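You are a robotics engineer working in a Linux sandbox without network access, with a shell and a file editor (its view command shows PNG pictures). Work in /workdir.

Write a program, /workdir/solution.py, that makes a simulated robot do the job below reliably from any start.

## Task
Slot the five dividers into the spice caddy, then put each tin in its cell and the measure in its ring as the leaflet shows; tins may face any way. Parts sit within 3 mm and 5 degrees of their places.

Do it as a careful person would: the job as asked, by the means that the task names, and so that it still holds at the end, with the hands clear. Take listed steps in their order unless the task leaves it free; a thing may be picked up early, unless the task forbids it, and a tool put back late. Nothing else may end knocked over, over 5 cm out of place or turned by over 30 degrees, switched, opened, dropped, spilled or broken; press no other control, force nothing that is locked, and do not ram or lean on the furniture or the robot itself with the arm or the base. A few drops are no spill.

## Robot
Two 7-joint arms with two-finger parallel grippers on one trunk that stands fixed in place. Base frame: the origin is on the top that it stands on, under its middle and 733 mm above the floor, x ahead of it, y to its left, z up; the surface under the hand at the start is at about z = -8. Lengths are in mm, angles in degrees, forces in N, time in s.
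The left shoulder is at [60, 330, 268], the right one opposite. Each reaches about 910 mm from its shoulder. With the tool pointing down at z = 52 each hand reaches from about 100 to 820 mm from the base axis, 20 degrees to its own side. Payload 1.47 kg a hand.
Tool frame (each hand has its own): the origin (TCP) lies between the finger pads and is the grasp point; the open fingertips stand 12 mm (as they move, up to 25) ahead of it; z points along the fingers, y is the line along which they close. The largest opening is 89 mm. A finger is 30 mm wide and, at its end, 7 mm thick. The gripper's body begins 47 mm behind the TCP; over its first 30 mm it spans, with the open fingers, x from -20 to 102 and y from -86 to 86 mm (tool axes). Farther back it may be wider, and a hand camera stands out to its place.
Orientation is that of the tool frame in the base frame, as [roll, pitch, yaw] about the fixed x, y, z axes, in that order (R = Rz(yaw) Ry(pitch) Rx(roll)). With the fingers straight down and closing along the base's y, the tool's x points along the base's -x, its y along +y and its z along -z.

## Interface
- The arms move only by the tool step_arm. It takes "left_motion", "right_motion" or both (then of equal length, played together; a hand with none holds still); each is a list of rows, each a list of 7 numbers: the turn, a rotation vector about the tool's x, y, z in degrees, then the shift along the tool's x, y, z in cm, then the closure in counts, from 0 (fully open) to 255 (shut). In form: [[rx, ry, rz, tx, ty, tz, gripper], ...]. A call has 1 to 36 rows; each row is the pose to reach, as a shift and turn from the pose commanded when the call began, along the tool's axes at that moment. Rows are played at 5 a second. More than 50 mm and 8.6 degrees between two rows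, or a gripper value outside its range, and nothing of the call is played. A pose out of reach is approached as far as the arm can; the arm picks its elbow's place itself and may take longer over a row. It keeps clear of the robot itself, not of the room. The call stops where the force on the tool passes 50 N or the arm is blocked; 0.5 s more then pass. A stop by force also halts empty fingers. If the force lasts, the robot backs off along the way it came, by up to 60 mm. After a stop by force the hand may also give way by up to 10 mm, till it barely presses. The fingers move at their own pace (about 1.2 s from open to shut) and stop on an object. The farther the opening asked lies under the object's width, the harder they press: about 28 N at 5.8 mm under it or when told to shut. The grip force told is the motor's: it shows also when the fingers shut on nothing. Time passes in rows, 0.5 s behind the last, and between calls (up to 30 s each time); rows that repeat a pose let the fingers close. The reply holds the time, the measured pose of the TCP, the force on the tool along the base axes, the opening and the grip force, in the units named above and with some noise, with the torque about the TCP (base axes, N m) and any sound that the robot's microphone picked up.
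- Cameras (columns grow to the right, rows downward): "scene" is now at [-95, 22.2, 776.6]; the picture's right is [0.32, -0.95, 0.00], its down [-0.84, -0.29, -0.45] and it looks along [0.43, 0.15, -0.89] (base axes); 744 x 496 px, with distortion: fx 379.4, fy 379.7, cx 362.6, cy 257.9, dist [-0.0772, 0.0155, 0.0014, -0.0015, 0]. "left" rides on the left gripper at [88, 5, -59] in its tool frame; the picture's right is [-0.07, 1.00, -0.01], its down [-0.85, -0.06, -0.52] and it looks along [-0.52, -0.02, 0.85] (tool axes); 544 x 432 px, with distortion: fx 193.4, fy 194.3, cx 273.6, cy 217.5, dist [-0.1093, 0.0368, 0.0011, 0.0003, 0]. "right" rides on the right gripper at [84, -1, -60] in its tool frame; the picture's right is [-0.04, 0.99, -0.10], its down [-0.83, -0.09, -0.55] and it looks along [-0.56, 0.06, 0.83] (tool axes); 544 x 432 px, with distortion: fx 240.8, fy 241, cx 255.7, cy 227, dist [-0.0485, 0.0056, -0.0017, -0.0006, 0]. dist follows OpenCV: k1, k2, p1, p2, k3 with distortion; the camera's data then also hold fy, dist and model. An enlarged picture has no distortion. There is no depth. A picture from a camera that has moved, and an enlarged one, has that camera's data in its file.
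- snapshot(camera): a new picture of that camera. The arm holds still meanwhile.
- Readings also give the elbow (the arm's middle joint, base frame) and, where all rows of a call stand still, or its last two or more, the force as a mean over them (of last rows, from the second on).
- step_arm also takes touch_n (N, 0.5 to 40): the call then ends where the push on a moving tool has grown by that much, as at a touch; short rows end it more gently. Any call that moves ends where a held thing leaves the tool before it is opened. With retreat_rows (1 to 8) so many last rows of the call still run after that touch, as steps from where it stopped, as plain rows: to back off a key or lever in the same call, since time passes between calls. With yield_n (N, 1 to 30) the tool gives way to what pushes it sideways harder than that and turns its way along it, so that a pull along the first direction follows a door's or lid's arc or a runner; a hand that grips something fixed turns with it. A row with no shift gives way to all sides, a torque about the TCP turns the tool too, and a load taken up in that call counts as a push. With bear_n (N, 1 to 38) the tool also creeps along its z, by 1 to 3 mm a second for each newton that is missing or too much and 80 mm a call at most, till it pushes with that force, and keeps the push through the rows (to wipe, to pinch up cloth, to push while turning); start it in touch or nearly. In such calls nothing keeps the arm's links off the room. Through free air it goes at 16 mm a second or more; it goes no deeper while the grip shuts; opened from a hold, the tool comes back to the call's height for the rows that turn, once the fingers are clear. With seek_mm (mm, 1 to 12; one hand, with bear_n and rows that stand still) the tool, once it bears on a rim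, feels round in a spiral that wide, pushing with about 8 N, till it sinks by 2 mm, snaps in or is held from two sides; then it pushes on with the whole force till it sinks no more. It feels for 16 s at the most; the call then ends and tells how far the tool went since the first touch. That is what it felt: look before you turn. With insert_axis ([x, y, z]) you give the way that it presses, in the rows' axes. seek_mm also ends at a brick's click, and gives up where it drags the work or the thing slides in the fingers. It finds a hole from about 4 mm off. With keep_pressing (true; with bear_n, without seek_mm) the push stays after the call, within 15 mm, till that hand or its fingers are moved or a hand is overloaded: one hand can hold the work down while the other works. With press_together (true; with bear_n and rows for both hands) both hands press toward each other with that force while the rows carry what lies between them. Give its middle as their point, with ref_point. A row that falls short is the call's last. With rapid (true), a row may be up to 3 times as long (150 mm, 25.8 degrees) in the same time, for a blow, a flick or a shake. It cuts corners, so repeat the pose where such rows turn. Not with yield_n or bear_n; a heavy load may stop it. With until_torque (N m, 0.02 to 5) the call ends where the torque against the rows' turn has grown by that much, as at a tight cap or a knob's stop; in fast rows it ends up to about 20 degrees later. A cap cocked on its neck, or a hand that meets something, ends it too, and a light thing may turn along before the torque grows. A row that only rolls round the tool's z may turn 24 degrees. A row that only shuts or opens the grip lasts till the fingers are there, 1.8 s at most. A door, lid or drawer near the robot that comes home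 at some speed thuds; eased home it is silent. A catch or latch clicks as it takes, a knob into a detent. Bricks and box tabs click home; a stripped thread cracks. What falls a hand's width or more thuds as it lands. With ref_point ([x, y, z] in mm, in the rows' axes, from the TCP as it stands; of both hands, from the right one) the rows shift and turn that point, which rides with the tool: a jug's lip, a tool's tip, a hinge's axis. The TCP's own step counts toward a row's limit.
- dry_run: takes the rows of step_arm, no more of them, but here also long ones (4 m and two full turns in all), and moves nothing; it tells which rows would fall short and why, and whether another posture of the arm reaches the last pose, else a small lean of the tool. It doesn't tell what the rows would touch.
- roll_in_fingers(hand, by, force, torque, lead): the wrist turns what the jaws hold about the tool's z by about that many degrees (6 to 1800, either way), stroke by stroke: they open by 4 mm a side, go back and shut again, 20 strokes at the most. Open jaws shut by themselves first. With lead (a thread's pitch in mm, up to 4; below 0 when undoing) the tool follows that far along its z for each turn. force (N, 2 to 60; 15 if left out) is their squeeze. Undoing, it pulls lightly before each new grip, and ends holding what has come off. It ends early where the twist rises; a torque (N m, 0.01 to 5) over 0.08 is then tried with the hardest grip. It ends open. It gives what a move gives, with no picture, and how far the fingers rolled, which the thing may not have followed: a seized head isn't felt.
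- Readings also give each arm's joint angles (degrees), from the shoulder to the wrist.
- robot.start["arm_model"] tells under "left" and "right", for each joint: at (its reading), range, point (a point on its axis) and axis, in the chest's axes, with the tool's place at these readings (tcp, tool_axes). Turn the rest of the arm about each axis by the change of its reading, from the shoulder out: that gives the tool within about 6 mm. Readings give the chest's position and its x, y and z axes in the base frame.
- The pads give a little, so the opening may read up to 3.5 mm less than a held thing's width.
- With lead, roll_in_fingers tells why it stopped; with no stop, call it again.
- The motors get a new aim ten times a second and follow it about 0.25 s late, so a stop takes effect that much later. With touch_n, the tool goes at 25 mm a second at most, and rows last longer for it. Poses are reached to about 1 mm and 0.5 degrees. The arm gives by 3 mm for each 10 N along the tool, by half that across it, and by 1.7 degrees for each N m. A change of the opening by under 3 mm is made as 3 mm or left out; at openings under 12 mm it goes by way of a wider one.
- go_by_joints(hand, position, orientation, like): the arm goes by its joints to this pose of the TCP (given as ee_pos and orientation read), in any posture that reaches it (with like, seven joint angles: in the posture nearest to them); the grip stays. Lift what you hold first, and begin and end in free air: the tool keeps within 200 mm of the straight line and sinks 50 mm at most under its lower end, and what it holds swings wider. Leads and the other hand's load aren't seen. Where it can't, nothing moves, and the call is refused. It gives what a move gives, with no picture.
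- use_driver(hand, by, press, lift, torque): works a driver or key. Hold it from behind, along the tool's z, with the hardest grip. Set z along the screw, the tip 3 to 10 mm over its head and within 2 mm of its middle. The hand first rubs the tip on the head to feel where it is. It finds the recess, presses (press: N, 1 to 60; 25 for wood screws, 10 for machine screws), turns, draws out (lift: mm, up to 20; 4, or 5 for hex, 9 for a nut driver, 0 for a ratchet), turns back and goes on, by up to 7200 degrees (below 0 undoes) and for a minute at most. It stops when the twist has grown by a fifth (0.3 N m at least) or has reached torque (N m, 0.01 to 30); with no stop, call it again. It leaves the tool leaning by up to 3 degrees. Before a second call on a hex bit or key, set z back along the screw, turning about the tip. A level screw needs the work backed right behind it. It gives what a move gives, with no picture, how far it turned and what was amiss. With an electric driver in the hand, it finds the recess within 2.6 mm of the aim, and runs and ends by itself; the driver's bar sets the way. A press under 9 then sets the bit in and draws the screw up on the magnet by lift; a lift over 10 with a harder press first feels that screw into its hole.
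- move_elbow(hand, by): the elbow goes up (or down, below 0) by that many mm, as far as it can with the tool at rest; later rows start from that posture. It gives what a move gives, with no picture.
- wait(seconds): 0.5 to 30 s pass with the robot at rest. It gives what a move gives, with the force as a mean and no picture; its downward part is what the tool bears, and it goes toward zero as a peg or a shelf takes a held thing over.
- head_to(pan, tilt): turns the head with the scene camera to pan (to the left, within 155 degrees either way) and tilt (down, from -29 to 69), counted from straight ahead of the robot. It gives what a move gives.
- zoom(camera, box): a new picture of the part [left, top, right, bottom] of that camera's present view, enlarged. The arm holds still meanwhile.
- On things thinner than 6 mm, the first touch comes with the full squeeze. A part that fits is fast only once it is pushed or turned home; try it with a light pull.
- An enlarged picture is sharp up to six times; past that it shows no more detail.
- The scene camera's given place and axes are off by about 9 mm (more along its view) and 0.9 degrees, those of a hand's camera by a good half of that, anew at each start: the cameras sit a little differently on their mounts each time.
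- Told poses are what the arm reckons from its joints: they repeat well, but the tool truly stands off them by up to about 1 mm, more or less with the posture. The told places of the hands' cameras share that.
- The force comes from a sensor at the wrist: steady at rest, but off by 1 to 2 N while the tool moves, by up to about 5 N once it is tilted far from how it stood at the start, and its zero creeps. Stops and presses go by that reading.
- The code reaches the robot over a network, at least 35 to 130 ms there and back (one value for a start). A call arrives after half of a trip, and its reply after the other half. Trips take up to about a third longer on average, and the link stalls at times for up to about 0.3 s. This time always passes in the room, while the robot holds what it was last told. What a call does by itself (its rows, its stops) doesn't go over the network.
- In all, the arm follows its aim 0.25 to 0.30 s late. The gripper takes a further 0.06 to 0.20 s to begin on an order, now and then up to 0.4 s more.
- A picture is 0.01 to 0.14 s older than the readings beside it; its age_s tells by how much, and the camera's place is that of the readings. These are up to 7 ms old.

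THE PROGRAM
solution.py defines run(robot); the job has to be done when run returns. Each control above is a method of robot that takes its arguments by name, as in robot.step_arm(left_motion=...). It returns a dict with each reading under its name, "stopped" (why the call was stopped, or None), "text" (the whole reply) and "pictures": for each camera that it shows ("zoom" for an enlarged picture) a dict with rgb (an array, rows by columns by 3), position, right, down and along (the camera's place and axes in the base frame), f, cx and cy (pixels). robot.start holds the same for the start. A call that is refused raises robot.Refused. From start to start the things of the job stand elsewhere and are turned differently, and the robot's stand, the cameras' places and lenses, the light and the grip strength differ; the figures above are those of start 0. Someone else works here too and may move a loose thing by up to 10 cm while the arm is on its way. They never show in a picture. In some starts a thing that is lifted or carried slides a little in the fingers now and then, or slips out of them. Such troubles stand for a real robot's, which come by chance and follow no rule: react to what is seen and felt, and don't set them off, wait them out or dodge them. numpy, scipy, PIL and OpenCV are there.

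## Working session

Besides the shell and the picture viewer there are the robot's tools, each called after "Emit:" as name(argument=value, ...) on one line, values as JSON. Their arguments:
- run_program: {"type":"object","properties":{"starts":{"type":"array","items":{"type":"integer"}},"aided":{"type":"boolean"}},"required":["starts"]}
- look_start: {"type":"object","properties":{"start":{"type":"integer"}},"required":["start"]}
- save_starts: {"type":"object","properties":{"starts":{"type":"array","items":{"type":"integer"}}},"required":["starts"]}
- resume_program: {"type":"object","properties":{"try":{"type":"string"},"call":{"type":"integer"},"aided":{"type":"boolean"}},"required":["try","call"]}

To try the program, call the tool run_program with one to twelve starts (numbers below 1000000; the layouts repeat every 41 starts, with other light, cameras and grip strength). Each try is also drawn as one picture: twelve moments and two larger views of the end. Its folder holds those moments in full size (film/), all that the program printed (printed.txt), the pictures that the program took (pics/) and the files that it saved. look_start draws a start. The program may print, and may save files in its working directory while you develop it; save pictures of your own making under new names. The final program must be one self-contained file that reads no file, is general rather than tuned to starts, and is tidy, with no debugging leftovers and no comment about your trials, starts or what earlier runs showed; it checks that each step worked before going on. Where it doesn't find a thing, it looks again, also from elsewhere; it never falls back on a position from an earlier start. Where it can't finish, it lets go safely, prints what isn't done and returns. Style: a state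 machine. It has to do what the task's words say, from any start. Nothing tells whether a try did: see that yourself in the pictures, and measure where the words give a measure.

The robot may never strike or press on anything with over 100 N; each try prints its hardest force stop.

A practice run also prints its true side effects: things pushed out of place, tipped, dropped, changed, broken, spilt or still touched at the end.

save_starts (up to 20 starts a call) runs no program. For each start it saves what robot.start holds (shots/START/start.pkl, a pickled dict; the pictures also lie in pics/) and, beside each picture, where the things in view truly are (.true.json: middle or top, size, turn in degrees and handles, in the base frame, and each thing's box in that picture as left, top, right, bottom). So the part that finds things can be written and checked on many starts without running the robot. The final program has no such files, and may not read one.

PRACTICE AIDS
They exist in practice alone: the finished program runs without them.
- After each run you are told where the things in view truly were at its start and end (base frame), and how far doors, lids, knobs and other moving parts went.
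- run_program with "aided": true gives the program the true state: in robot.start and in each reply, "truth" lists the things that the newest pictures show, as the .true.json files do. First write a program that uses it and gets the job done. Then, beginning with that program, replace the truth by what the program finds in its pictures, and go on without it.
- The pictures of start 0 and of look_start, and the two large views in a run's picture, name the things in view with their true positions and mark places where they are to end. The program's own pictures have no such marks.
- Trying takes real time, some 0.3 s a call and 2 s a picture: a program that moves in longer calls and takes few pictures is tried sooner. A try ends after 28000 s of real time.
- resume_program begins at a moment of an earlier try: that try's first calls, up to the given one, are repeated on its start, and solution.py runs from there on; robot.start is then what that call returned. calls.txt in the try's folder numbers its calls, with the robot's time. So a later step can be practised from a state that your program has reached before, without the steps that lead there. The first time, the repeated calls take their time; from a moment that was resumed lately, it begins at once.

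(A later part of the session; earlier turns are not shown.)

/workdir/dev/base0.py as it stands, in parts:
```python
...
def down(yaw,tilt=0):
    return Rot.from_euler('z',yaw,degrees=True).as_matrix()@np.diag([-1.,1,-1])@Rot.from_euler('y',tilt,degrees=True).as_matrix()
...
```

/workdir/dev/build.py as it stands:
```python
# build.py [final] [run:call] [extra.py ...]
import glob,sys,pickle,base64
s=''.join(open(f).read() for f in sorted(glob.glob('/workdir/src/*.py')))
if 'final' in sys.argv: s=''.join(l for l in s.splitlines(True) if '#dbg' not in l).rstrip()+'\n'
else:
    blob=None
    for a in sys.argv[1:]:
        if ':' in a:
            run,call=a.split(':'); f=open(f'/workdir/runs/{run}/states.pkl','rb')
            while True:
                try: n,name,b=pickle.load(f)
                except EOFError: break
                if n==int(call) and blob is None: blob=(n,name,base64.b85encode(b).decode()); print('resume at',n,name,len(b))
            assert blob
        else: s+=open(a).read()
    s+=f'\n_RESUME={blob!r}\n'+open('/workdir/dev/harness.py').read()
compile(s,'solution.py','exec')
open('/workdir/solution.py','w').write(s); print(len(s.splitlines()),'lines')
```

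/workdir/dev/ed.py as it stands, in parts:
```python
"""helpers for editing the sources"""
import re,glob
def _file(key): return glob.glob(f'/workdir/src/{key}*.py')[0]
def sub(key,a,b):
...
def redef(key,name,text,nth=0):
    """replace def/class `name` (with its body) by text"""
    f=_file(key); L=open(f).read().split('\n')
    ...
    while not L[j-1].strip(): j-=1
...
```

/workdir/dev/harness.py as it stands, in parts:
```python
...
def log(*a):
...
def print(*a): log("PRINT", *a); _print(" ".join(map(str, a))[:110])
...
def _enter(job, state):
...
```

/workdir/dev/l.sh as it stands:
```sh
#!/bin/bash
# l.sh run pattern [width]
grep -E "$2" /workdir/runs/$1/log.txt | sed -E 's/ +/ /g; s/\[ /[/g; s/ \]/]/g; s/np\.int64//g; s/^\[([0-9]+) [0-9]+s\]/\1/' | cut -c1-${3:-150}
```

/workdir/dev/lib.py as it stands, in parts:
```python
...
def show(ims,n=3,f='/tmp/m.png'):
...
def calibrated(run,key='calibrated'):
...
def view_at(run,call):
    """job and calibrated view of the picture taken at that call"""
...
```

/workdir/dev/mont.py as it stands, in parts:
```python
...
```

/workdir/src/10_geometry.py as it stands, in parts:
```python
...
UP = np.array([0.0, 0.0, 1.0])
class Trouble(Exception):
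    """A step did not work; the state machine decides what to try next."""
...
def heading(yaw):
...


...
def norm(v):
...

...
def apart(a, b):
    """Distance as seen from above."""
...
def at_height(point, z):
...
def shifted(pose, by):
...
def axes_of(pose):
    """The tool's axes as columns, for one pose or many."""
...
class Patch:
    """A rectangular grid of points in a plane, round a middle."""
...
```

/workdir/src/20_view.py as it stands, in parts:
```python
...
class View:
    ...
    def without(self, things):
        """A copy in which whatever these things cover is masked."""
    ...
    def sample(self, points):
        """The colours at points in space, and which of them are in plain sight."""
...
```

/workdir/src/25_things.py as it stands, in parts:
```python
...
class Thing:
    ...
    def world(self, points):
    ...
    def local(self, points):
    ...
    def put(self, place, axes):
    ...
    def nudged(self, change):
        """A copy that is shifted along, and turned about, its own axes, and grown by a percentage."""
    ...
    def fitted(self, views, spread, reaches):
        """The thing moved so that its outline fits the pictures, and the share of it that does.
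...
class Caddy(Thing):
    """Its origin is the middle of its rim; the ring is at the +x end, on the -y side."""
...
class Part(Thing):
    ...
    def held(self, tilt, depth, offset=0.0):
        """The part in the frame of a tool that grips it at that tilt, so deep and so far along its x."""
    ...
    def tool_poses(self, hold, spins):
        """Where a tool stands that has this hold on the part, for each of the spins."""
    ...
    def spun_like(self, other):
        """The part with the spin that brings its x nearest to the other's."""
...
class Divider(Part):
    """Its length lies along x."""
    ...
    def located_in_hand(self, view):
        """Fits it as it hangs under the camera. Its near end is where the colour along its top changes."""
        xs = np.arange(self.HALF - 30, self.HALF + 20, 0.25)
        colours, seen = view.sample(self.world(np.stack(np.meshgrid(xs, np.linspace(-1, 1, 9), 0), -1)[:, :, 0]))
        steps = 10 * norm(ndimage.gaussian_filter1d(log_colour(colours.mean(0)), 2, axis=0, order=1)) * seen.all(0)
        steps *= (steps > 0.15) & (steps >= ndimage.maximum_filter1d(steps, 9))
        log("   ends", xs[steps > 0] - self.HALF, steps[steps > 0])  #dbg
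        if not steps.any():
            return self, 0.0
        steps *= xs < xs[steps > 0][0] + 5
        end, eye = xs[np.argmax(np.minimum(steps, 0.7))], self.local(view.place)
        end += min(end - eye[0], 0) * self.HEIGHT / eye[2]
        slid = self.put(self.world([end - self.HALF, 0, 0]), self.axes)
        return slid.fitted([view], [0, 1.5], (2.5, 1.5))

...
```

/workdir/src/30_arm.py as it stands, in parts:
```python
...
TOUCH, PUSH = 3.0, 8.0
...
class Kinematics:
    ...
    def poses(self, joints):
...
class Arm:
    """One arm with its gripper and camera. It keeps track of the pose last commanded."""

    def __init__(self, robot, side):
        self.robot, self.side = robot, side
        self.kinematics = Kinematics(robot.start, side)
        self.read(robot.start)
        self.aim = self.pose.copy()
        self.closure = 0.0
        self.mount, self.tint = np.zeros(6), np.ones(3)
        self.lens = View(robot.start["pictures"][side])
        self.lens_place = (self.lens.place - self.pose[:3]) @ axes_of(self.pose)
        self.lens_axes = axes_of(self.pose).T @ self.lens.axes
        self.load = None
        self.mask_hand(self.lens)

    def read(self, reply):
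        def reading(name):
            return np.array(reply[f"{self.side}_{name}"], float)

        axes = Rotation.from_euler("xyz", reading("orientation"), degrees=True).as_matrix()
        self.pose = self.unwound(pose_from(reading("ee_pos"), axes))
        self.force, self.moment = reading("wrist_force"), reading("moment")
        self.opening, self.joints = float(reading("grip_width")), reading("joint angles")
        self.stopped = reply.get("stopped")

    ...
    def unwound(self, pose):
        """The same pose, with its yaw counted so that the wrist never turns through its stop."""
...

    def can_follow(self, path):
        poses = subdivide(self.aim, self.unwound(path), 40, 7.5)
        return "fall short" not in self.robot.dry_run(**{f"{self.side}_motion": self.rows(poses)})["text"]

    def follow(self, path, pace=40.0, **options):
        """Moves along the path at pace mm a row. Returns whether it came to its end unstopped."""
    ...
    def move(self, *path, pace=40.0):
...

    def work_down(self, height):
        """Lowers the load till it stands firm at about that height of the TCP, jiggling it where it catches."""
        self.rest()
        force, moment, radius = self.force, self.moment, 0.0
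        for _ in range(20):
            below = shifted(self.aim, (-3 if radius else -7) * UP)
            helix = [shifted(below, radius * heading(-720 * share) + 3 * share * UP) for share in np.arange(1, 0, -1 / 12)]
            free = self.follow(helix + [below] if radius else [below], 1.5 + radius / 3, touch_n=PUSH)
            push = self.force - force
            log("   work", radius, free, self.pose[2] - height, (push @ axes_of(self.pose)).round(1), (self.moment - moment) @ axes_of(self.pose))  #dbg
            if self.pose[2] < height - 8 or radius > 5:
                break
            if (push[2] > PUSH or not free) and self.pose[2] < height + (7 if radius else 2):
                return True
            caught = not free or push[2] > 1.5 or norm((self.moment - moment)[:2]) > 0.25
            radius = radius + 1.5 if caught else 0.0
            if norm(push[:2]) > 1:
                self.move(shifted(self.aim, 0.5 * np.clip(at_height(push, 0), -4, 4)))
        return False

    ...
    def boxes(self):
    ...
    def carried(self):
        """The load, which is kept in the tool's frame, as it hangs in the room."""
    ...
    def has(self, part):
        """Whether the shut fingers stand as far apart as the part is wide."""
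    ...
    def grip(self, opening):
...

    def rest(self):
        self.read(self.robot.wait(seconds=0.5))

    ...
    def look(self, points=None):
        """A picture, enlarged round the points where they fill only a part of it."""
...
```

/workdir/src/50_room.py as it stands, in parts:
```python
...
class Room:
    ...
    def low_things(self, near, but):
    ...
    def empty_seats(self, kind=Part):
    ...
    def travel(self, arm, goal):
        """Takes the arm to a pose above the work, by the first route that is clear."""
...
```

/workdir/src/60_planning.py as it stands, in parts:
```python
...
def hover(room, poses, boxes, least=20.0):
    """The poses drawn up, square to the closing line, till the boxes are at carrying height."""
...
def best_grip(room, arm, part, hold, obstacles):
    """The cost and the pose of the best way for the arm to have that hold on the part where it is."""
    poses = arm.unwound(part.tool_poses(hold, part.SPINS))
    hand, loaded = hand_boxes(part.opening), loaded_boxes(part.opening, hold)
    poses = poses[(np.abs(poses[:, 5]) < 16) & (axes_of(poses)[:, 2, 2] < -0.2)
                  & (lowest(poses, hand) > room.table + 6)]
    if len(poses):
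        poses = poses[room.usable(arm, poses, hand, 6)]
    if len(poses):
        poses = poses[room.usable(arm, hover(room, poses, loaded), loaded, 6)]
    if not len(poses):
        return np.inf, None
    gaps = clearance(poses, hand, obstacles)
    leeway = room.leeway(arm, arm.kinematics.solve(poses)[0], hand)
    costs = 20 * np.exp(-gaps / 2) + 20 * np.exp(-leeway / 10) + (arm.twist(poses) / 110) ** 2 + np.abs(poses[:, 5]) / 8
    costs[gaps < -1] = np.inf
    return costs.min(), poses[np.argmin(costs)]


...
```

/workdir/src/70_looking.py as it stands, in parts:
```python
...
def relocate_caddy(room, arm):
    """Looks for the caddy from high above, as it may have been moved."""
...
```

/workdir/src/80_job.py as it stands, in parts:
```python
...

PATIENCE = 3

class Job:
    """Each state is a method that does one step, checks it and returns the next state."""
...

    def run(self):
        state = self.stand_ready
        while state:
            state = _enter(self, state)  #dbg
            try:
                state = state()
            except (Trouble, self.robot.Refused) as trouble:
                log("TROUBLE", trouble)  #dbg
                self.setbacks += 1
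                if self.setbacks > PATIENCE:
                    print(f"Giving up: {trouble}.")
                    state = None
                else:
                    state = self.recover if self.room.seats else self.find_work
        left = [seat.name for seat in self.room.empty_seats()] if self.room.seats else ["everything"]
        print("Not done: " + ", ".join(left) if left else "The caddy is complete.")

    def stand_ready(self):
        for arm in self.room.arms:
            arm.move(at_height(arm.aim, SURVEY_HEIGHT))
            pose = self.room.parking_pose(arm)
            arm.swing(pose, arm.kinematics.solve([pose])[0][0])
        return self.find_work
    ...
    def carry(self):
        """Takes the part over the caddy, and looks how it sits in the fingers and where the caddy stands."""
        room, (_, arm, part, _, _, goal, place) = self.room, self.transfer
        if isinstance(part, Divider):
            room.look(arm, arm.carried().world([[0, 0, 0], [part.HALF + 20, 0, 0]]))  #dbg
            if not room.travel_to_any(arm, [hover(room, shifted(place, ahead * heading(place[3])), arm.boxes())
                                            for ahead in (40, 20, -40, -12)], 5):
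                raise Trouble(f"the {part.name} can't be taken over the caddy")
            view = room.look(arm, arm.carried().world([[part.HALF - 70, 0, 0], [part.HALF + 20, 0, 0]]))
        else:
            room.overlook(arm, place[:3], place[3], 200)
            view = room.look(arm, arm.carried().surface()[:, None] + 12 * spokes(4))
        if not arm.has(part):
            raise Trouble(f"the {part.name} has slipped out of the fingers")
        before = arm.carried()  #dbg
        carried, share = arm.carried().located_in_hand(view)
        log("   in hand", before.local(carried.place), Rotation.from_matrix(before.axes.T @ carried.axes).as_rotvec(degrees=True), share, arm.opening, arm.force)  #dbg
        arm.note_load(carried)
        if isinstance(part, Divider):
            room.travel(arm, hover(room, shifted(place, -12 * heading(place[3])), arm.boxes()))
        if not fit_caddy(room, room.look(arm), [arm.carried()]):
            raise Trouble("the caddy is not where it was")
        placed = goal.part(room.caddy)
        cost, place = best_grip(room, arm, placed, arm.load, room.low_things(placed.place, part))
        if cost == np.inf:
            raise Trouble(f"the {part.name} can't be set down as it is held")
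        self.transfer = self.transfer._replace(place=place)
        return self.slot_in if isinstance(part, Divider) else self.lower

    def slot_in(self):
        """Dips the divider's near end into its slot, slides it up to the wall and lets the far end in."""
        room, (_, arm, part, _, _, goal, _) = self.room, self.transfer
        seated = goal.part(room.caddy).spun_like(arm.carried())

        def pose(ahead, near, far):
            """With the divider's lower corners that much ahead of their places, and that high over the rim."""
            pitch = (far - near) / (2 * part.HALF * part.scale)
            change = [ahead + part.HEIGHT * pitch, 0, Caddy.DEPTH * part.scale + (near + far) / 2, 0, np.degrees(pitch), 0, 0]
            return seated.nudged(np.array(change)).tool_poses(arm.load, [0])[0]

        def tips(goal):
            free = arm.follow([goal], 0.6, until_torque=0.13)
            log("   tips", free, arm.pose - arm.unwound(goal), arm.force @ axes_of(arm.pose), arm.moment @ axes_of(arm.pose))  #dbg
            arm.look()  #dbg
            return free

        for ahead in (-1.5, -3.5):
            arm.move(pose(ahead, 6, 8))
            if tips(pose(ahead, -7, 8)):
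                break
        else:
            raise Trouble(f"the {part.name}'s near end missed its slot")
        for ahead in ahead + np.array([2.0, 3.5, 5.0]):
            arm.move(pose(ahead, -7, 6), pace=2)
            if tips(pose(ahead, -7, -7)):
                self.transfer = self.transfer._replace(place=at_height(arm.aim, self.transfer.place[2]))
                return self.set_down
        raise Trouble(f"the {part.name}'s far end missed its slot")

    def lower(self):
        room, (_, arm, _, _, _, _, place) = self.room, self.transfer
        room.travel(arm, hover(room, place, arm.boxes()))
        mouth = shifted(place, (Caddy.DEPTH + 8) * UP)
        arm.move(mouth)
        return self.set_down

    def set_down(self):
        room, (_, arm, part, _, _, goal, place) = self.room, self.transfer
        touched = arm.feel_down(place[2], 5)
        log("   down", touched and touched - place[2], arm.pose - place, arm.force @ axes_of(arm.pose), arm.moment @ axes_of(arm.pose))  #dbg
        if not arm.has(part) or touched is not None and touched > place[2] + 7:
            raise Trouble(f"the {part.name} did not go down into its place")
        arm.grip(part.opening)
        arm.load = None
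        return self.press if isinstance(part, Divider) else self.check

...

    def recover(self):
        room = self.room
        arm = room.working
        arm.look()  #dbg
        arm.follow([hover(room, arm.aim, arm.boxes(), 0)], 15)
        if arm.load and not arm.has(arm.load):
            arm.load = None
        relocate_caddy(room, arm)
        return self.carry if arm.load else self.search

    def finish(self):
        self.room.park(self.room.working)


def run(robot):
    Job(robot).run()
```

View /tmp/m.png

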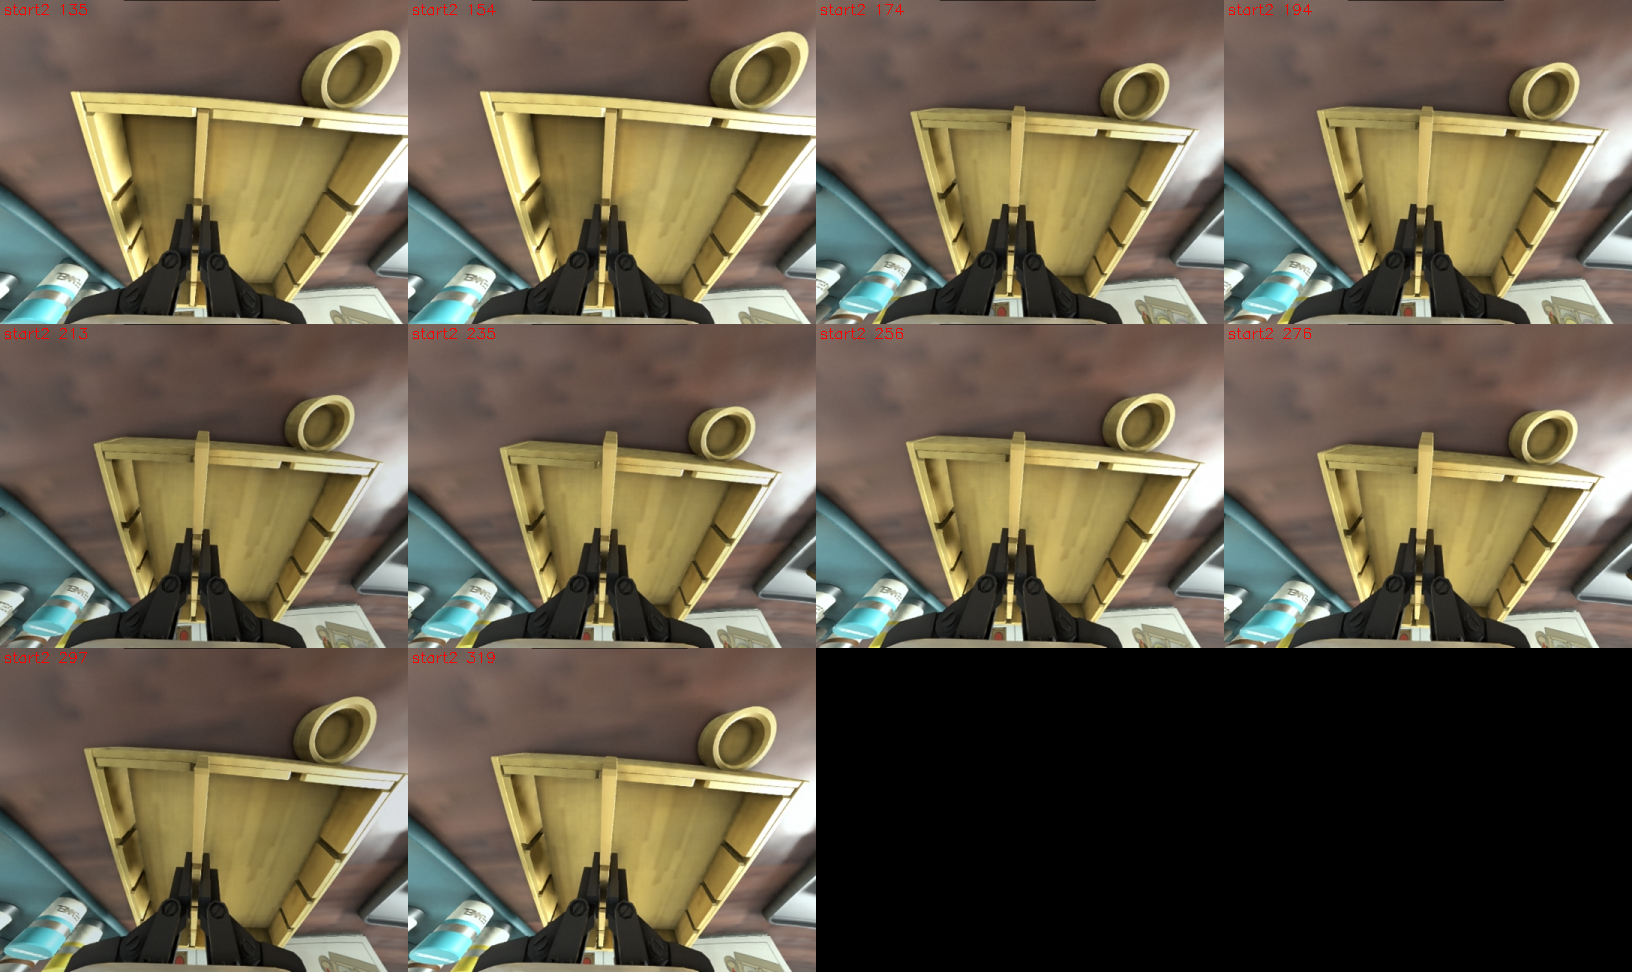

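```bash
cd /workdir && python3 - <<'EOF'
exec(open('/workdir/dev/ed.py').read())
redef('30','can_follow','')
redef('30','work_down','''
    def tare(self):
        """Takes the present force and moment as those of a hand that touches nothing."""
        self.zero = np.zeros((2, 3))
        self.rest()
        self.zero = self.force, self.moment
        self.force, self.moment = np.zeros((2, 3))

    def caught(self):
        """Whether something holds the load up."""
        return bool(self.stopped) or self.force[2] > 1.5 or norm(self.moment[:2]) > 0.22

    def jiggle(self, goal, radius):
        """Goes to a pose close by, in two level loops."""
        start = self.aim
        loops = [shifted(start + share * (self.unwound(goal) - start), radius * heading(720 * share))
                 for share in np.arange(0, 1, 1 / 12)]
        self.follow(loops + [goal], 1.5 + radius / 3, touch_n=PUSH)

    def work_down(self, height, doubt):
        """Lowers the load, jiggling it where it catches. Returns whether it stands with the TCP about that high."""
        radius = 0.0
        for _ in range(24):
            log("   work", radius, not self.stopped, self.pose[2] - height, (self.force @ axes_of(self.pose)).round(1), self.moment @ axes_of(self.pose))  #dbg
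            above, caught = self.pose[2] - height, self.caught()
            if (self.stopped or self.force[2] > PUSH) and above < (doubt if radius else 2):
                return True
            radius = radius + 1.5 if caught and above > 2 else 0.0
            if above < -doubt or radius > 5:
                break
            if norm(self.force[:2]) > 1.5:
                self.move(shifted(self.aim, 0.4 * np.clip(at_height(self.force, 0), -4, 4)))
            if radius:
                self.jiggle(shifted(self.aim, (-1 if self.force[2] > 1.5 else -2.5) * UP), radius)
            else:
                self.follow([shifted(self.aim, -8 * UP)], 1.5, touch_n=PUSH)
        return False
''')
sub('30','''reading("wrist_force"), reading("moment")''','''reading("wrist_force") - self.zero[0], reading("moment") - self.zero[1]''')
sub('30','''        self.read(robot.start)
''','''        self.zero = np.zeros((2, 3))
        self.read(robot.start)
''')
redef('80','slot_in','''
    def slot_in(self):
        """Dips the divider's near end into its slot, slides it up to the wall and lets the far end in."""
        room, (_, arm, part, _, _, goal, _) = self.room, self.transfer
        seated = goal.part(room.caddy).spun_like(arm.carried())

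        def pose(ahead, near, far):
            """With the divider's lower corners that much ahead of their places, and that high over the rim."""
            pitch = (far - near) / (2 * part.HALF * part.scale)
            rise = Caddy.DEPTH * part.scale + (near + far) / 2
            change = np.array([ahead + part.HEIGHT * pitch, 0, rise, 0, np.degrees(pitch), 0, 0])
            return seated.nudged(change).tool_poses(arm.load, [0])[0]

        arm.move(pose(-2.5, 14, 28))
        arm.tare()
        arm.follow([pose(-2.5, -6, 10)], 2, touch_n=PUSH)
        log("   dip", not arm.stopped, (arm.force @ axes_of(arm.pose)).round(1), arm.moment @ axes_of(arm.pose))  #dbg
        if arm.caught():
            arm.jiggle(pose(-4, -6, 10), 2)
        for ahead in (0.5, 2, 3.5, 5):
            arm.follow([pose(ahead, -6, 8)], 1.5, touch_n=PUSH)
            log("   slide", ahead, not arm.stopped, (arm.force @ axes_of(arm.pose)).round(1), arm.moment @ axes_of(arm.pose))  #dbg
            if arm.force @ seated.axes[:, 0] < -0.7:
                arm.follow([pose(ahead, -6, -6)], 1, touch_n=PUSH)
                return self.set_down
        raise Trouble(f"the {part.name} did not find its slot")
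''')
redef('80','lower','''
    def lower(self):
        room, (_, arm, _, _, _, _, place) = self.room, self.transfer
        room.travel(arm, hover(room, place, arm.boxes()))
        arm.move(shifted(place, (Caddy.DEPTH + 8) * UP))
        arm.tare()
        arm.follow([shifted(place, 5 * UP)], 3, touch_n=TOUCH)
        return self.set_down
''')
redef('80','set_down','''
    def set_down(self):
        _, arm, part, _, _, _, place = self.transfer
        if not arm.work_down(place[2], 9) or not arm.has(part):
            raise Trouble(f"the {part.name} did not go down into its place")
        log("   down", arm.pose - place)  #dbg
        arm.let_go()
        return self.press if isinstance(part, Divider) else self.check
''')
sub('30','''    def rest(self):''','''    def let_go(self):
        """Opens the fingers round the load, once they no longer press it down."""
        if self.force[2] > TOUCH:
            self.move(shifted(self.aim, 0.25 * min(self.force[2], 12) * UP))
        self.grip(self.load.opening)
        self.load = None

    def rest(self):''')
redef('80','recover','''
    def recover(self):
        """Draws the hand up and finds the caddy again."""
        room = self.room
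        arm, former = room.working, room.caddy
        arm.look()  #dbg
        arm.follow([hover(room, arm.aim, arm.boxes(), 0)], 15)
        if arm.load and not arm.has(arm.load):
            arm.load = None
        relocate_caddy(room, arm)
        if arm.load:
            return self.carry if apart(former.place, room.caddy.place) > 8 else self.put_back
        return self.search

    def put_back(self):
        """Stands the part where it was taken from."""
        room, (_, arm, part, _, pick, _, _) = self.room, self.transfer
        room.travel(arm, hover(room, pick, arm.boxes()))
        arm.tare()
        arm.follow([shifted(pick, 15 * UP)], 3, touch_n=PUSH)
        if not arm.stopped:
            arm.follow([shifted(pick, -8 * UP)], 1.5, touch_n=PUSH)
        log("   put back", arm.pose - pick, arm.stopped)  #dbg
        arm.let_go()
        room.parts.append(part)
        arm.move(hover(room, arm.aim, arm.boxes()), pace=15)
        return self.choose if self.setbacks <= PATIENCE else self.finish
''')
redef('80','run','''
    def run(self):
        state = self.stand_ready
        while state:
            state = _enter(self, state)  #dbg
            try:
                state = state()
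            except (Trouble, self.robot.Refused) as trouble:
                log("TROUBLE", trouble)  #dbg
                state = self.after_setback(trouble)
        left = [seat.name for seat in self.room.empty_seats()] if self.room.seats else ["everything"]
        print("Not done: " + ", ".join(left) if left else "The caddy is complete.")

    def after_setback(self, trouble):
        self.setbacks += 1
        if self.setbacks <= PATIENCE:
            return self.recover if self.room.seats else self.find_work
        print(f"Giving up: {trouble}.")
        if self.setbacks > PATIENCE + 2 or self.room.working is None:
            return None
        return self.put_back if self.room.working.load else self.finish
''')
sub('80','''        room, (_, arm, part, _, _, goal, place) = self.room, self.transfer
        if isinstance(part, Divider):
            room.look(arm, arm.carried().world([[0, 0, 0], [part.HALF + 20, 0, 0]]))  #dbg
''','''        room, (_, arm, part, _, _, _, _), place = self.room, self.transfer, self.aim_at_goal()
        if isinstance(part, Divider):
''')
sub('80','''        placed = goal.part(room.caddy)
        cost, place = best_grip(room, arm, placed, arm.load, room.low_things(placed.place, part))
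        if cost == np.inf:
            raise Trouble(f"the {part.name} can't be set down as it is held")
        self.transfer = self.transfer._replace(place=place)
        return self.slot_in if isinstance(part, Divider) else self.lower
''','''        self.aim_at_goal()
        return self.slot_in if isinstance(part, Divider) else self.lower

    def aim_at_goal(self):
        """Works out anew where the tool has to stand for the held part to be in its place."""
        room, (_, arm, part, _, _, goal, _) = self.room, self.transfer
        placed = goal.part(room.caddy)
        _, place = best_grip(room, arm, placed, arm.load, room.low_things(placed.place, part))
        if place is None:
            raise Trouble(f"the {part.name} can't be set down as it is held")
        self.transfer = self.transfer._replace(place=place)
        return place
''')
sub('60','''    costs[gaps < -1] = np.inf
    return costs.min(), poses[np.argmin(costs)]''','''    costs[gaps < -1] = np.inf
    return costs.min(), poses[np.argmin(costs)] if gaps.max() >= -1 else None''')
sub('80','PATIENCE = 3','PATIENCE = 4')
EOF
cat > dev/x_slot.py <<'EOF'


_orig = Job.slot_in
_T = [(0,0,0),(-2,0,0),(2,0,0),(0,2,0),(0,-2,0),(0,0,1),(0,0,-1),(0,1,-1),(3,3,0),(-2,-3,1)]
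class _Off:
    def __init__(s, goal, t, arm): s.goal, s.t, s.arm = goal, t, arm
    def part(s, caddy): return s.goal.part(caddy).spun_like(s.arm.carried()).nudged(np.array([s.t[0], s.t[1], 0, 0, 0, s.t[2], 0]))
def _slot_in(self):
    room, (_, arm, part, _, _, goal, place) = self.room, self.transfer
    if not hasattr(self, "first"): self.first = 1; return self.carry
    if not _T: return None
    t = _T.pop(0); log("TRY", t)
    self.transfer = self.transfer._replace(goal=_Off(goal, t, arm)); self.setbacks = 0
    try: _orig(self)
    finally: self.transfer = self.transfer._replace(goal=goal)
    ok = arm.work_down(place[2], 9); log("RESULT", ok); arm.look()
    if not ok: raise Trouble("x")
    arm.grip(12); arm.grip(0)
    arm.move(shifted(arm.aim, 35 * UP), pace=5); arm.move(shifted(arm.aim, 45 * UP))
    return self.carry
Job.slot_in = _slot_in; _slot_in.__name__ = "slot_in"
EOF
python3 dev/build.py dev/x_slot.py 012_start2:118
```

```text
resume at 118 slot_in 25843
1917 lines
```

Emit:
resume_program(try="012_start2", call=118, aided=true)

```text
start 2: the program ran to its end; ended at 186 s after 1 calls; force stops 0; side effects: sc long1 is still touched; picture: runs/014_start2/film.png
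truly, at the start (base frame, mm): bamboo spice caddy middle [534.0, -50.0, -163.0], turned -17.0 degrees; long caddy divider middle [477.0, -492.0, -164.0], turned -11.0 degrees; long caddy divider middle [480.0, -429.0, -164.0], turned -12.0 degrees; short caddy divider middle [489.0, -388.0, -164.0], turned -12.0 degrees; short caddy divider middle [498.0, -347.0, -164.0], turned -12.0 degrees; short caddy divider middle [507.0, -306.0, -164.0], turned -12.0 degrees; caraway tin middle [401.0, 369.0, -151.0], turned -173.0 degrees; cayenne tin middle [581.0, 363.0, -151.0], turned -11.0 degrees; cinnamon tin middle [396.0, 288.0, -151.0], turned 146.0 degrees; fennel tin middle [481.0, 167.0, -151.0], turned 24.0 degrees; garlic tin middle [449.0, 331.0, -151.0], turned -112.0 degrees; juniper tin middle [755.0, 208.0, -155.0], turned 70.0 degrees; nigella tin middle [482.0, 284.0, -151.0], turned -2.0 degrees; oregano tin middle [625.0, 186.0, -151.0], turned -156.0 degrees; paprika tin middle [777.0, 276.0, -155.0], turned -158.0 degrees; poppy tin middle [579.0, 276.0, -151.0], turned 85.0 degrees
truly, at the end (base frame, mm): bamboo spice caddy middle [534.0, -50.0, -163.0], turned -17.0 degrees; long caddy divider middle [477.0, -492.0, -164.0], turned -11.0 degrees; long caddy divider middle [566.0, -29.0, -80.0], turned -17.0 degrees; short caddy divider middle [489.0, -388.0, -164.0], turned -12.0 degrees; short caddy divider middle [498.0, -347.0, -164.0], turned -12.0 degrees; short caddy divider middle [507.0, -306.0, -164.0], turned -12.0 degrees; caraway tin middle [401.0, 369.0, -151.0], turned -173.0 degrees; cayenne tin middle [581.0, 363.0, -151.0], turned -11.0 degrees; cinnamon tin middle [396.0, 288.0, -151.0], turned 146.0 degrees; fennel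 tin middle [481.0, 167.0, -151.0], turned 24.0 degrees; garlic tin middle [449.0, 331.0, -151.0], turned -112.0 degrees; juniper tin middle [755.0, 208.0, -155.0], turned 70.0 degrees; nigella tin middle [482.0, 284.0, -151.0], turned -2.0 degrees; oregano tin middle [625.0, 186.0, -151.0], turned -156.0 degrees; paprika tin middle [777.0, 276.0, -155.0], turned -158.0 degrees; poppy tin middle [579.0, 276.0, -151.0], turned 85.0 degrees
CRASH ^^^^^^^^^^^^^^^^^^^^^^^^^^^^^^^^^^^^^^^
  File "solution.py", line 760, in read
    self.force, self.moment = reading("wrist_force") - self.zero[0], reading("moment") - self.zero[1]
                                                       ^^^^^^^^^
AttributeError: 'Arm' object has no attribute 'zero'
```

```bash
cd /workdir && dev/l.sh 014_start2 "TRY|RESULT|work|dip|slide|TROUBLE|put back" 90 | cut -d' ' -f2- | sed -E 's/work //; s/True/T/; s/False/F/; s/0\.([0-9])/.\1/g' | awk '/^\.0 T/{last=$0; next} {if(last)print last; last=""; print}' | head -90
```

```text
(no output)
```

```bash
cd /workdir && python3 - <<'EOF'
exec(open('/workdir/dev/ed.py').read())
sub('30','''        self.zero = np.zeros((2, 3))
        self.read(robot.start)
''','''        self.read(robot.start)
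''')
sub('30','''pose last commanded."""
''','''pose last commanded."""
    zero = np.zeros((2, 3))
''')
sub('30','''        self.zero = np.zeros((2, 3))
        self.rest()''','''        self.zero = Arm.zero
        self.rest()''')
sub('30','self.force, self.moment = np.zeros((2, 3))','self.force, self.moment = Arm.zero')
EOF
python3 dev/build.py dev/x_slot.py 012_start2:118
```

```text
resume at 118 slot_in 25843
1917 lines
```

Emit:
resume_program(try="012_start2", call=118, aided=true)

```text
start 2: the program ran to its end; ended at 599 s after 268 calls; force stops 0; side effects: sc long1 is still touched; picture: runs/015_start2/film.png
truly, at the start (base frame, mm): bamboo spice caddy middle [534.0, -50.0, -163.0], turned -17.0 degrees; long caddy divider middle [477.0, -492.0, -164.0], turned -11.0 degrees; long caddy divider middle [480.0, -429.0, -164.0], turned -12.0 degrees; short caddy divider middle [489.0, -388.0, -164.0], turned -12.0 degrees; short caddy divider middle [498.0, -347.0, -164.0], turned -12.0 degrees; short caddy divider middle [507.0, -306.0, -164.0], turned -12.0 degrees; caraway tin middle [401.0, 369.0, -151.0], turned -173.0 degrees; cayenne tin middle [581.0, 363.0, -151.0], turned -11.0 degrees; cinnamon tin middle [396.0, 288.0, -151.0], turned 146.0 degrees; fennel tin middle [481.0, 167.0, -151.0], turned 24.0 degrees; garlic tin middle [449.0, 331.0, -151.0], turned -112.0 degrees; juniper tin middle [755.0, 208.0, -155.0], turned 70.0 degrees; nigella tin middle [482.0, 284.0, -151.0], turned -2.0 degrees; oregano tin middle [625.0, 186.0, -151.0], turned -156.0 degrees; paprika tin middle [777.0, 276.0, -155.0], turned -158.0 degrees; poppy tin middle [579.0, 276.0, -151.0], turned 85.0 degrees
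truly, at the end (base frame, mm): bamboo spice caddy middle [538.0, -55.0, -163.0], turned -19.0 degrees; long caddy divider middle [477.0, -492.0, -164.0], turned -11.0 degrees; long caddy divider middle [520.0, -18.0, -80.0], turned -19.0 degrees; short caddy divider middle [489.0, -388.0, -164.0], turned -12.0 degrees; short caddy divider middle [498.0, -347.0, -164.0], turned -12.0 degrees; short caddy divider middle [507.0, -305.0, -164.0], turned -12.0 degrees; caraway tin middle [401.0, 369.0, -151.0], turned -173.0 degrees; cayenne tin middle [581.0, 363.0, -151.0], turned -11.0 degrees; cinnamon tin middle [396.0, 288.0, -151.0], turned 146.0 degrees; fennel tin middle [481.0, 167.0, -151.0], turned 24.0 degrees; garlic tin middle [449.0, 331.0, -151.0], turned -112.0 degrees; juniper tin middle [755.0, 208.0, -155.0], turned 70.0 degrees; nigella tin middle [482.0, 284.0, -151.0], turned -2.0 degrees; oregano tin middle [625.0, 186.0, -151.0], turned -156.0 degrees; paprika tin middle [777.0, 276.0, -155.0], turned -158.0 degrees; poppy tin middle [579.0, 276.0, -151.0], turned 85.0 degrees
Not done: long divider 1, long divider 2, short divider 1, short divider 2, short divider 3, tin 1 of row 1, t
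```

```bash
cd /workdir && dev/l.sh 015_start2 "TRY|RESULT|work|dip|slide|TROUBLE|put back" 90 | cut -d' ' -f2- | sed -E 's/work //; s/True/T/; s/False/F/; s/\b0\.([0-9])/.\1/g' | awk '/^\.0 T/{last=$0; next} {if(last)print last; last=""; print}' | head -100
```

```text
TRY (0, 0, 0)
dip T [-.3 .2 -.1] [.03 .04 -0.]
slide .5 T [-2.3 .5 -.8] [-.03 .03 .03]
.0 T 21.28 [-2. 1.4 -3.] [.01 -.35 -.13]
1.5 T 17.68 [-.1 -.7 -.4] [-.01 .08 -.04]
.0 T 2.08 [-.4 -.3 -.6] [-.05 .06 -.02]
.0 F -.12 [-.5 .1 -.6] [0. .07 .01]
RESULT T
TRY (-2, 0, 0)
dip T [.1 .5 -.1] [.07 -.02 -0.]
slide .5 T [.3 .4 -.2] [.07 -.05 -0.]
slide 2 T [-.1 .6 .1] [.1 -.06 -.02]
slide 3.5 T [-3.9 1.2 -1.5] [.03 -.04 .06]
.0 T 21.6 [-2.9 1.9 -3.] [-.04 -.41 -.2]
1.5 T 17.1 [-.3 .7 -.3] [.07 -.04 -.07]
.0 T 2.1 [.6 .2 -.9] [.04 -.11 -.07]
.0 F .0 [-.6 .9 -1.4] [.01 .1 -.07]
RESULT T
TRY (2, 0, 0)
dip T [-.8 -.4 .1] [-.06 -.01 0.]
slide .5 T [-5.1 -.2 -1.2] [-.12 -.06 .03]
.0 T 4.05 [-.4 -.5 .1] [-.07 .02 0.]
.0 F -.05 [-1.3 .6 -.8] [-.01 .15 -.05]
RESULT T
TRY (0, 2, 0)
dip T [-.3 2.3 .7] [-.06 -.08 .2]
slide .5 T [-2.5 3. -1.3] [-.11 .08 .27]
.0 T 23.39 [-1.7 2.4 -3.6] [-.06 -.35 .21]
1.5 T 19.59 [.2 1.2 -1.3] [-.03 -.21 -.13]
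.0 T 11.69 [.9 1.5 -2.] [-.01 -.32 -.18]
1.5 T 10.59 [-0. -.1 -.2] [0. -0. -.21]
.0 T 4.59 [-2.5 2.3 -5.7] [-.06 .27 -.19]
1.5 T 3.79 [-.4 -.5 -4.1] [-0. .27 -.19]
3.0 T 1.19 [-.1 .8 -3.4] [.05 .21 -.18]
.0 F -1.61 [.8 -.2 -1.] [.05 .07 -.11]
RESULT T
TRY (0, -2, 0)
dip T [-.2 -2.4 -.6] [.08 .12 -.22]
slide .5 T [-1. -1.6 .4] [.02 .04 -.1]
.0 T -1.58 [-1.5 .4 -2.9] [.08 .36 -0.]
.0 F -1.78 [-.1 -.7 -.8] [-.01 .19 .06]
RESULT T
TRY (0, 0, 1)
dip T [-.7 1.6 -2.7] [-.02 .3 .12]
slide .5 T [-2. 2.2 -.2] [-0. .02 .17]
.0 T -2.21 [1.1 .6 -3.4] [.02 -.29 .14]
.0 F -2.21 [-.7 .7 -1.8] [-.01 .07 .14]
RESULT T
TRY (0, 0, -1)
dip T [-.5 -2.1 -.1] [.08 -.04 -.2]
slide .5 T [.1 -2.1 -.4] [.08 -.11 -.2]
slide 2 T [-3.6 -.7 -1.8] [.07 .01 -.09]
.0 T 21.15 [-3.4 .2 -3.6] [-.03 -.21 -.24]
1.5 T 19.45 [-1.1 1.2 -2.4] [-.03 -.35 -.33]
3.0 T 16.55 [.7 1. -.3] [-0. -.06 -.17]
.0 T .75 [-.5 1.7 -.6] [-.03 -.08 -.25]
.0 F -2.45 [.6 .9 -.2] [.03 -.09 -.09]
RESULT T
TRY (0, 1, -1)
dip T [.4 -.5 .4] [.09 -.05 -.09]
slide .5 T [-1.9 -1. -.2] [.04 -.03 -.1]
.0 T 21.17 [-1.1 -0. -2.] [-.02 -.17 -.07]
1.5 T 20.27 [.7 -.5 -2.2] [.04 -.32 -.03]
3.0 T 18.97 [.2 .5 -.6] [0. -.08 .02]
.0 T 11.47 [.6 .4 -2.3] [.01 -.33 .01]
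1.5 T 9.37 [-1.3 1.5 -1.5] [.02 -.23 -.01]
3.0 T 7.47 [.1 1.5 -.3] [.02 -.06 -.16]
.0 F 6.87 [.5 1.2 -1.1] [-.01 -.19 -.16]
1.5 T 6.47 [-1.8 4. -5.7] [.01 -.14 -.17]
3.0 F 5.67 [-1.2 2.4 -3.8] [-.03 .03 -.19]
RESULT T
TRY (3, 3, 0)
dip T [-1.6 .8 -6.6] [-.03 .19 .04]
slide .5 T [-.7 -.2 -1.8] [-.01 .08 0.]
slide 2 T [-.1 -.3 -1.1] [-.01 .03 -.02]
slide 3.5 T [-.6 .5 -1.5] [.05 .1 .02]
slide 5 T [-.1 .2 -1.] [.01 .08 .01]
TROUBLE the long divider did not find its slot
put back [.33 -.12 3.49 .04 -.31 0.] stopped in row 12 (right hand): the force on 
TRY (-2, -3, 1)
dip T [-.7 -.4 -.1] [-.01 -.04 -.03]
slide .5 T [-4.5 -.2 -.4] [-.06 -.11 .01]
.0 T 21.74 [-3.2 .3 -2.7] [-.02 -.38 0.]
1.5 T 19.64 [-1. .2 -3.1] [-.06 -.38 .01]
3.0 T 18.44 [.3 -.4 -.1] [-.07 -.07 .01]
.0 T 11.24 [.5 .3 -3.1] [.01 -.35 -.03]
1.5 T 10.04 [-2. .8 -3.6] [-.03 .01 .05]
3.0 F 9.74 [-2.7 .8 -4.3] [-.08 .02 .07]
4.5 F 9.34 [-0. .3 -.7] [.01 .02 .02]
RESULT F
TROUBLE x
put back [1.04 -.15 2.34 .05 .34 -.2] stopped in row 13 (right hand): the force on
```

```bash
cd /workdir && cat > /tmp/a.py <<'EOF'
exec(open('/workdir/dev/lib.py').read())
def log(*a): pass
for s,items in ((0,[(157,LongDivider,30,0),(189,LongDivider,30,0),(221,ShortDivider,0,0),(298,ShortDivider,0,0),(330,ShortDivider,0,-12)]),(2,[(109,LongDivider,30,0)]),(7,[(158,LongDivider,30,0)])):
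    arms,L,cad=calibrated(f'011_start{s}')
    for c,kind,off,tilt in items:
        c=max(k for k in L if k<c); l=L[c]; v=l(); a=l.arm
        a.load=kind([0,0,0],np.eye(3),cad[a.side].scale).held(tilt,17,off*cad[a.side].scale); b=a.carried()
        out=[]
        for sp in ([0,1.5,0,0,0,1],[0,1.5,3,0,3,1]):
            p,sh=b.fitted([v],sp,(2.5,1.5)); out+=[b.local(p.world([[p.HALF,0,0],[-p.HALF,0,0]]))[:,1:].ravel(),round(sh,2)]
        print(s,c,*out)
EOF
python3 /tmp/a.py
```

```text
0 154 [-0.1   0.    0.25  0.  ] 0.76 [ 0.84 -7.11 -1.58  6.08] 1.0
0 186 [-0.43  0.   -0.15 -0.  ] 0.95 [-0.38 -0.86 -0.26  2.95] 0.95
0 218 [-0.15  0.    0.38  0.  ] 1.0 [ 0.29 -4.67  0.13  2.53] 1.0
0 295 [-0.03 -0.    0.01 -0.  ] 0.96 [-0.25  2.82  0.18 -2.08] 0.96
0 327 [-0.27  0.    0.45 -0.  ] 0.96 [-0.02 -2.14  0.04  2.03] 0.96
2 106 [-0.29 -0.    0.52 -0.  ] 0.9 [-0.31  1.44  0.53 -2.88] 0.9
7 155 [-0.07  0.   -0.47 -0.  ] 1.0 [-0.15 -1.3  -0.38  1.69] 1.0
```

```bash
cd /workdir && cat > /tmp/a.py <<'EOF'
exec(open('/workdir/dev/lib.py').read())
def log(*a): pass
ims=[]
for s,items in ((0,[(157,LongDivider,30,0),(189,LongDivider,30,0),(221,ShortDivider,0,0),(298,ShortDivider,0,0),(330,ShortDivider,0,-12)]),(2,[(109,LongDivider,30,0)]),(7,[(158,LongDivider,30,0)])):
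    arms,L,cad=calibrated(f'011_start{s}')
    for c,kind,off,tilt in items:
        l=L[c]; v=l(); a=l.arm; v=v.without([cad[a.side]])
        a.load=kind([0,0,0],np.eye(3),cad[a.side].scale).held(tilt,17,off*cad[a.side].scale); b=a.carried()
        out=[]
        for tone in (warm_lightness,None):
            Divider.tone=tone
            p,sh=b.fitted([v],[0,1.5],(2.5,1.5)); out+=[b.local(p.place)[1].round(2),round(sh,2)]
        print(s,c,*out)
        P=Patch(b.world([b.HALF-15,0,0]),(10,30),0.1,b.axes[:,1],-b.axes[:,0]); im=v.sample(P.points)[0]; im[::6,[70,130]]=(255,0,0); ims.append(im)
show(ims,7)
EOF
python3 /tmp/a.py
```

```text
0 157 0.0 0.0 0.0 0.0
0 189 0.0 0.0 0.0 0.0
0 221 0.03 0.15 0.91 0.15
0 298 0.02 0.35 0.01 0.35
0 330 0.0 0.0 0.0 0.0
2 109 0.0 0.0 0.0 0.0
7 158 -0.45 0.45 -0.45 0.45
```

View /tmp/m.png

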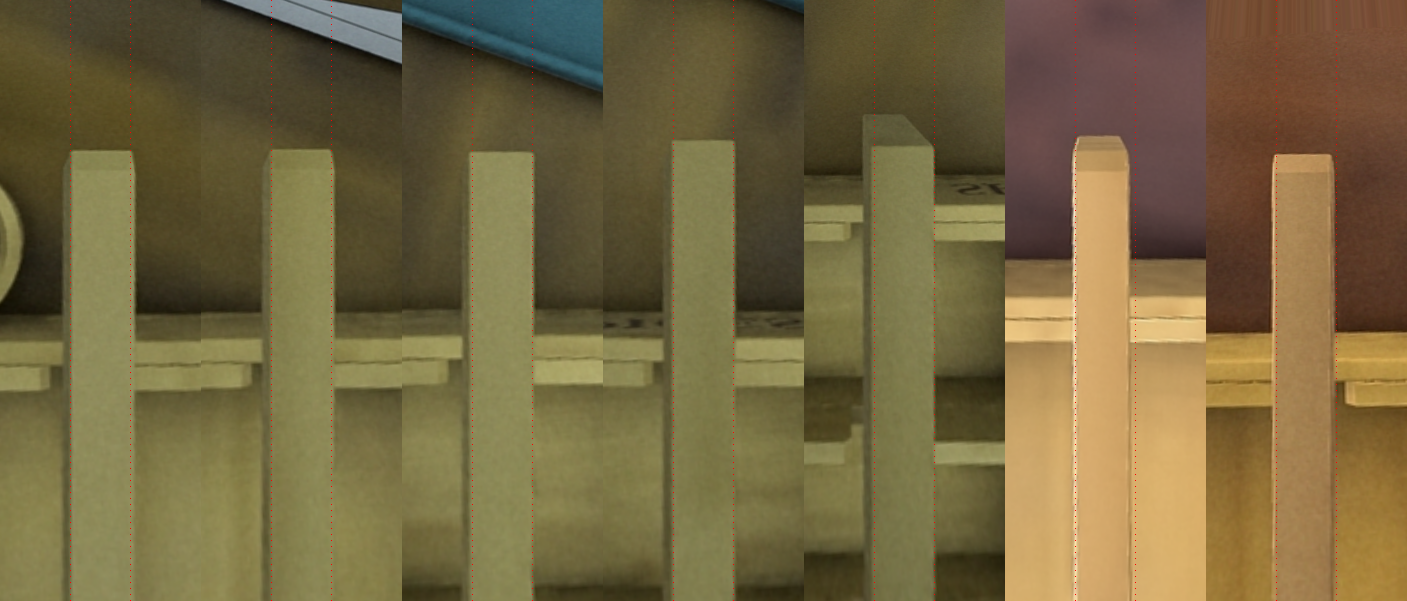

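```bash
cd /workdir && cat > /tmp/a.py <<'EOF'
exec(open('/workdir/dev/lib.py').read())
ims=[]
for run,c in (('012_start0',117),('012_start2',118),('012_start7',118)):
    job,arm,v=view_at(run,c); cad=state(run,c).room.caddy
    sg=np.sign(cad.local(v.place)[0]); print(cad.local(v.place))
    for x,y in ((1,30),(1,-30),(-1,30),(-1,-30)):
        P=Patch(cad.world([sg*x*122,y,-1]),(16,14),0.1,cad.axes[:,1]*cad.scale,-sg*cad.axes[:,0]*cad.scale); im=v.sample(P.points)[0]; im[::4,[125,195]]=(255,0,0); im[[140-x*80,140-x*30,140+x*20],::4]=(255,0,0); ims.append(im)
show(ims,4)
EOF
python3 /tmp/a.py
```

```text
[107.74 -35.5  139.23]
[122.82  27.22 163.59]
[-106.24  -34.54  152.68]
```

View /tmp/m.png

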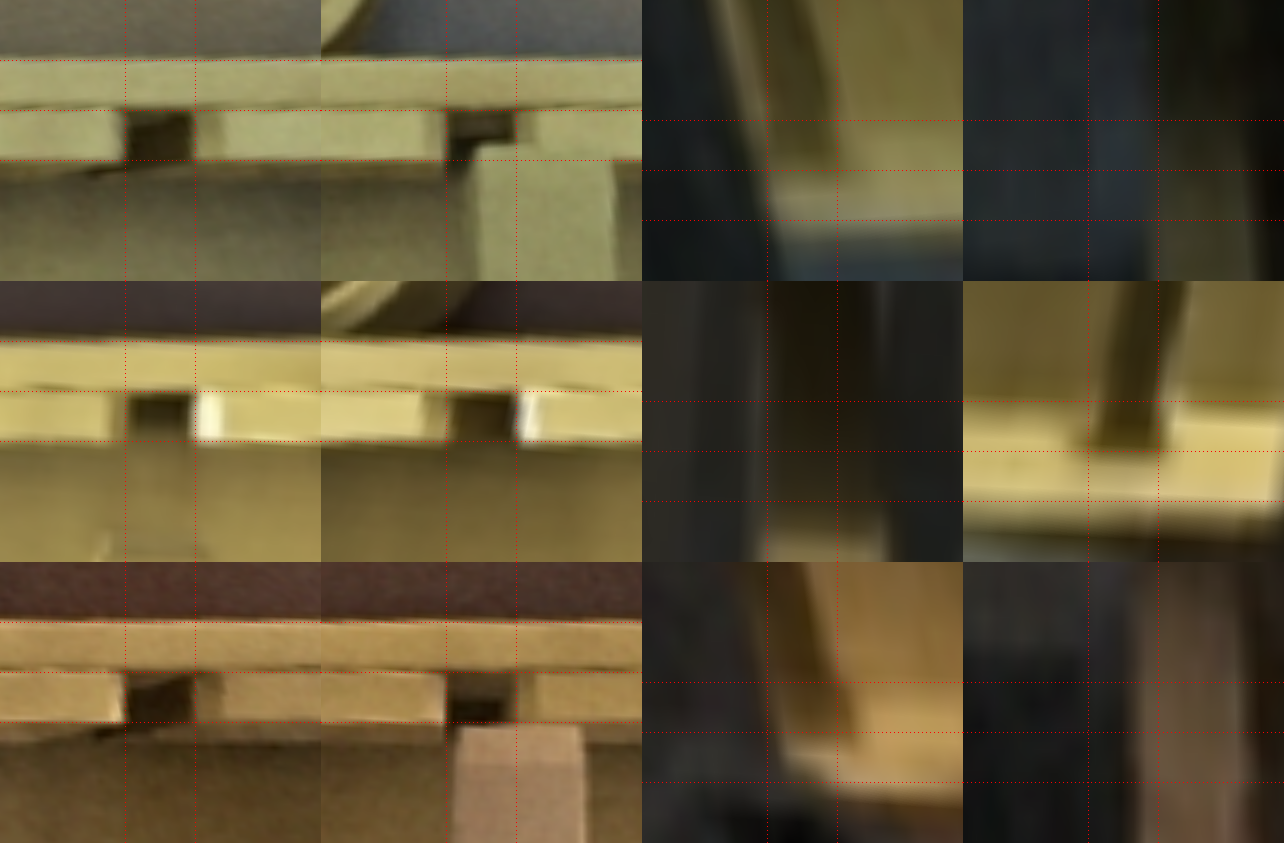

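```bash
cd /workdir && python3 - <<'EOF'
exec(open('/workdir/dev/ed.py').read())
sub('25','''        slid = self.put(self.world([end - self.HALF, 0, 0]), self.axes)
        return slid.fitted([view], [0, 1.5], (2.5, 1.5))''','''        return self.put(self.world([end - self.HALF, 0, 0]), self.axes), 1.0''')
redef('30','work_down','''
    def give_way(self):
        """Yields to what pushes the load sideways or twists it."""
        if norm(self.force[:2]) > 1.5 or abs(self.moment[2]) > 0.15:
            self.move(self.aim + np.r_[0.4 * np.clip(self.force[:2], -4, 4), 0, np.clip(2 * self.moment[2], -1, 1), 0, 0])

    def work_down(self, height, doubt):
        """Lowers the load, jiggling it where it catches. Returns whether it stands with the TCP about that high."""
        radius = 0.0
        for _ in range(24):
            log("   work", radius, not self.stopped, self.pose[2] - height, (self.force @ axes_of(self.pose)).round(1), self.moment @ axes_of(self.pose))  #dbg
            above, step = self.pose[2] - height, 3 if radius else 8
            if (self.stopped or self.force[2] > PUSH) and above < (doubt if radius else 2):
                return True
            radius = radius + 1.8 if self.caught() and above > 2 else 0.0
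            if above < -doubt or radius > 6:
                break
            self.give_way()
            if radius:
                self.jiggle(shifted(self.aim, (-1 if self.force[2] > 1.5 else -2.5) * UP), radius)
            else:
                self.follow([shifted(self.aim, -step * UP)], 1.5, touch_n=PUSH)
        return False
''')
EOF
python3 dev/build.py
```

```text
1899 lines
```

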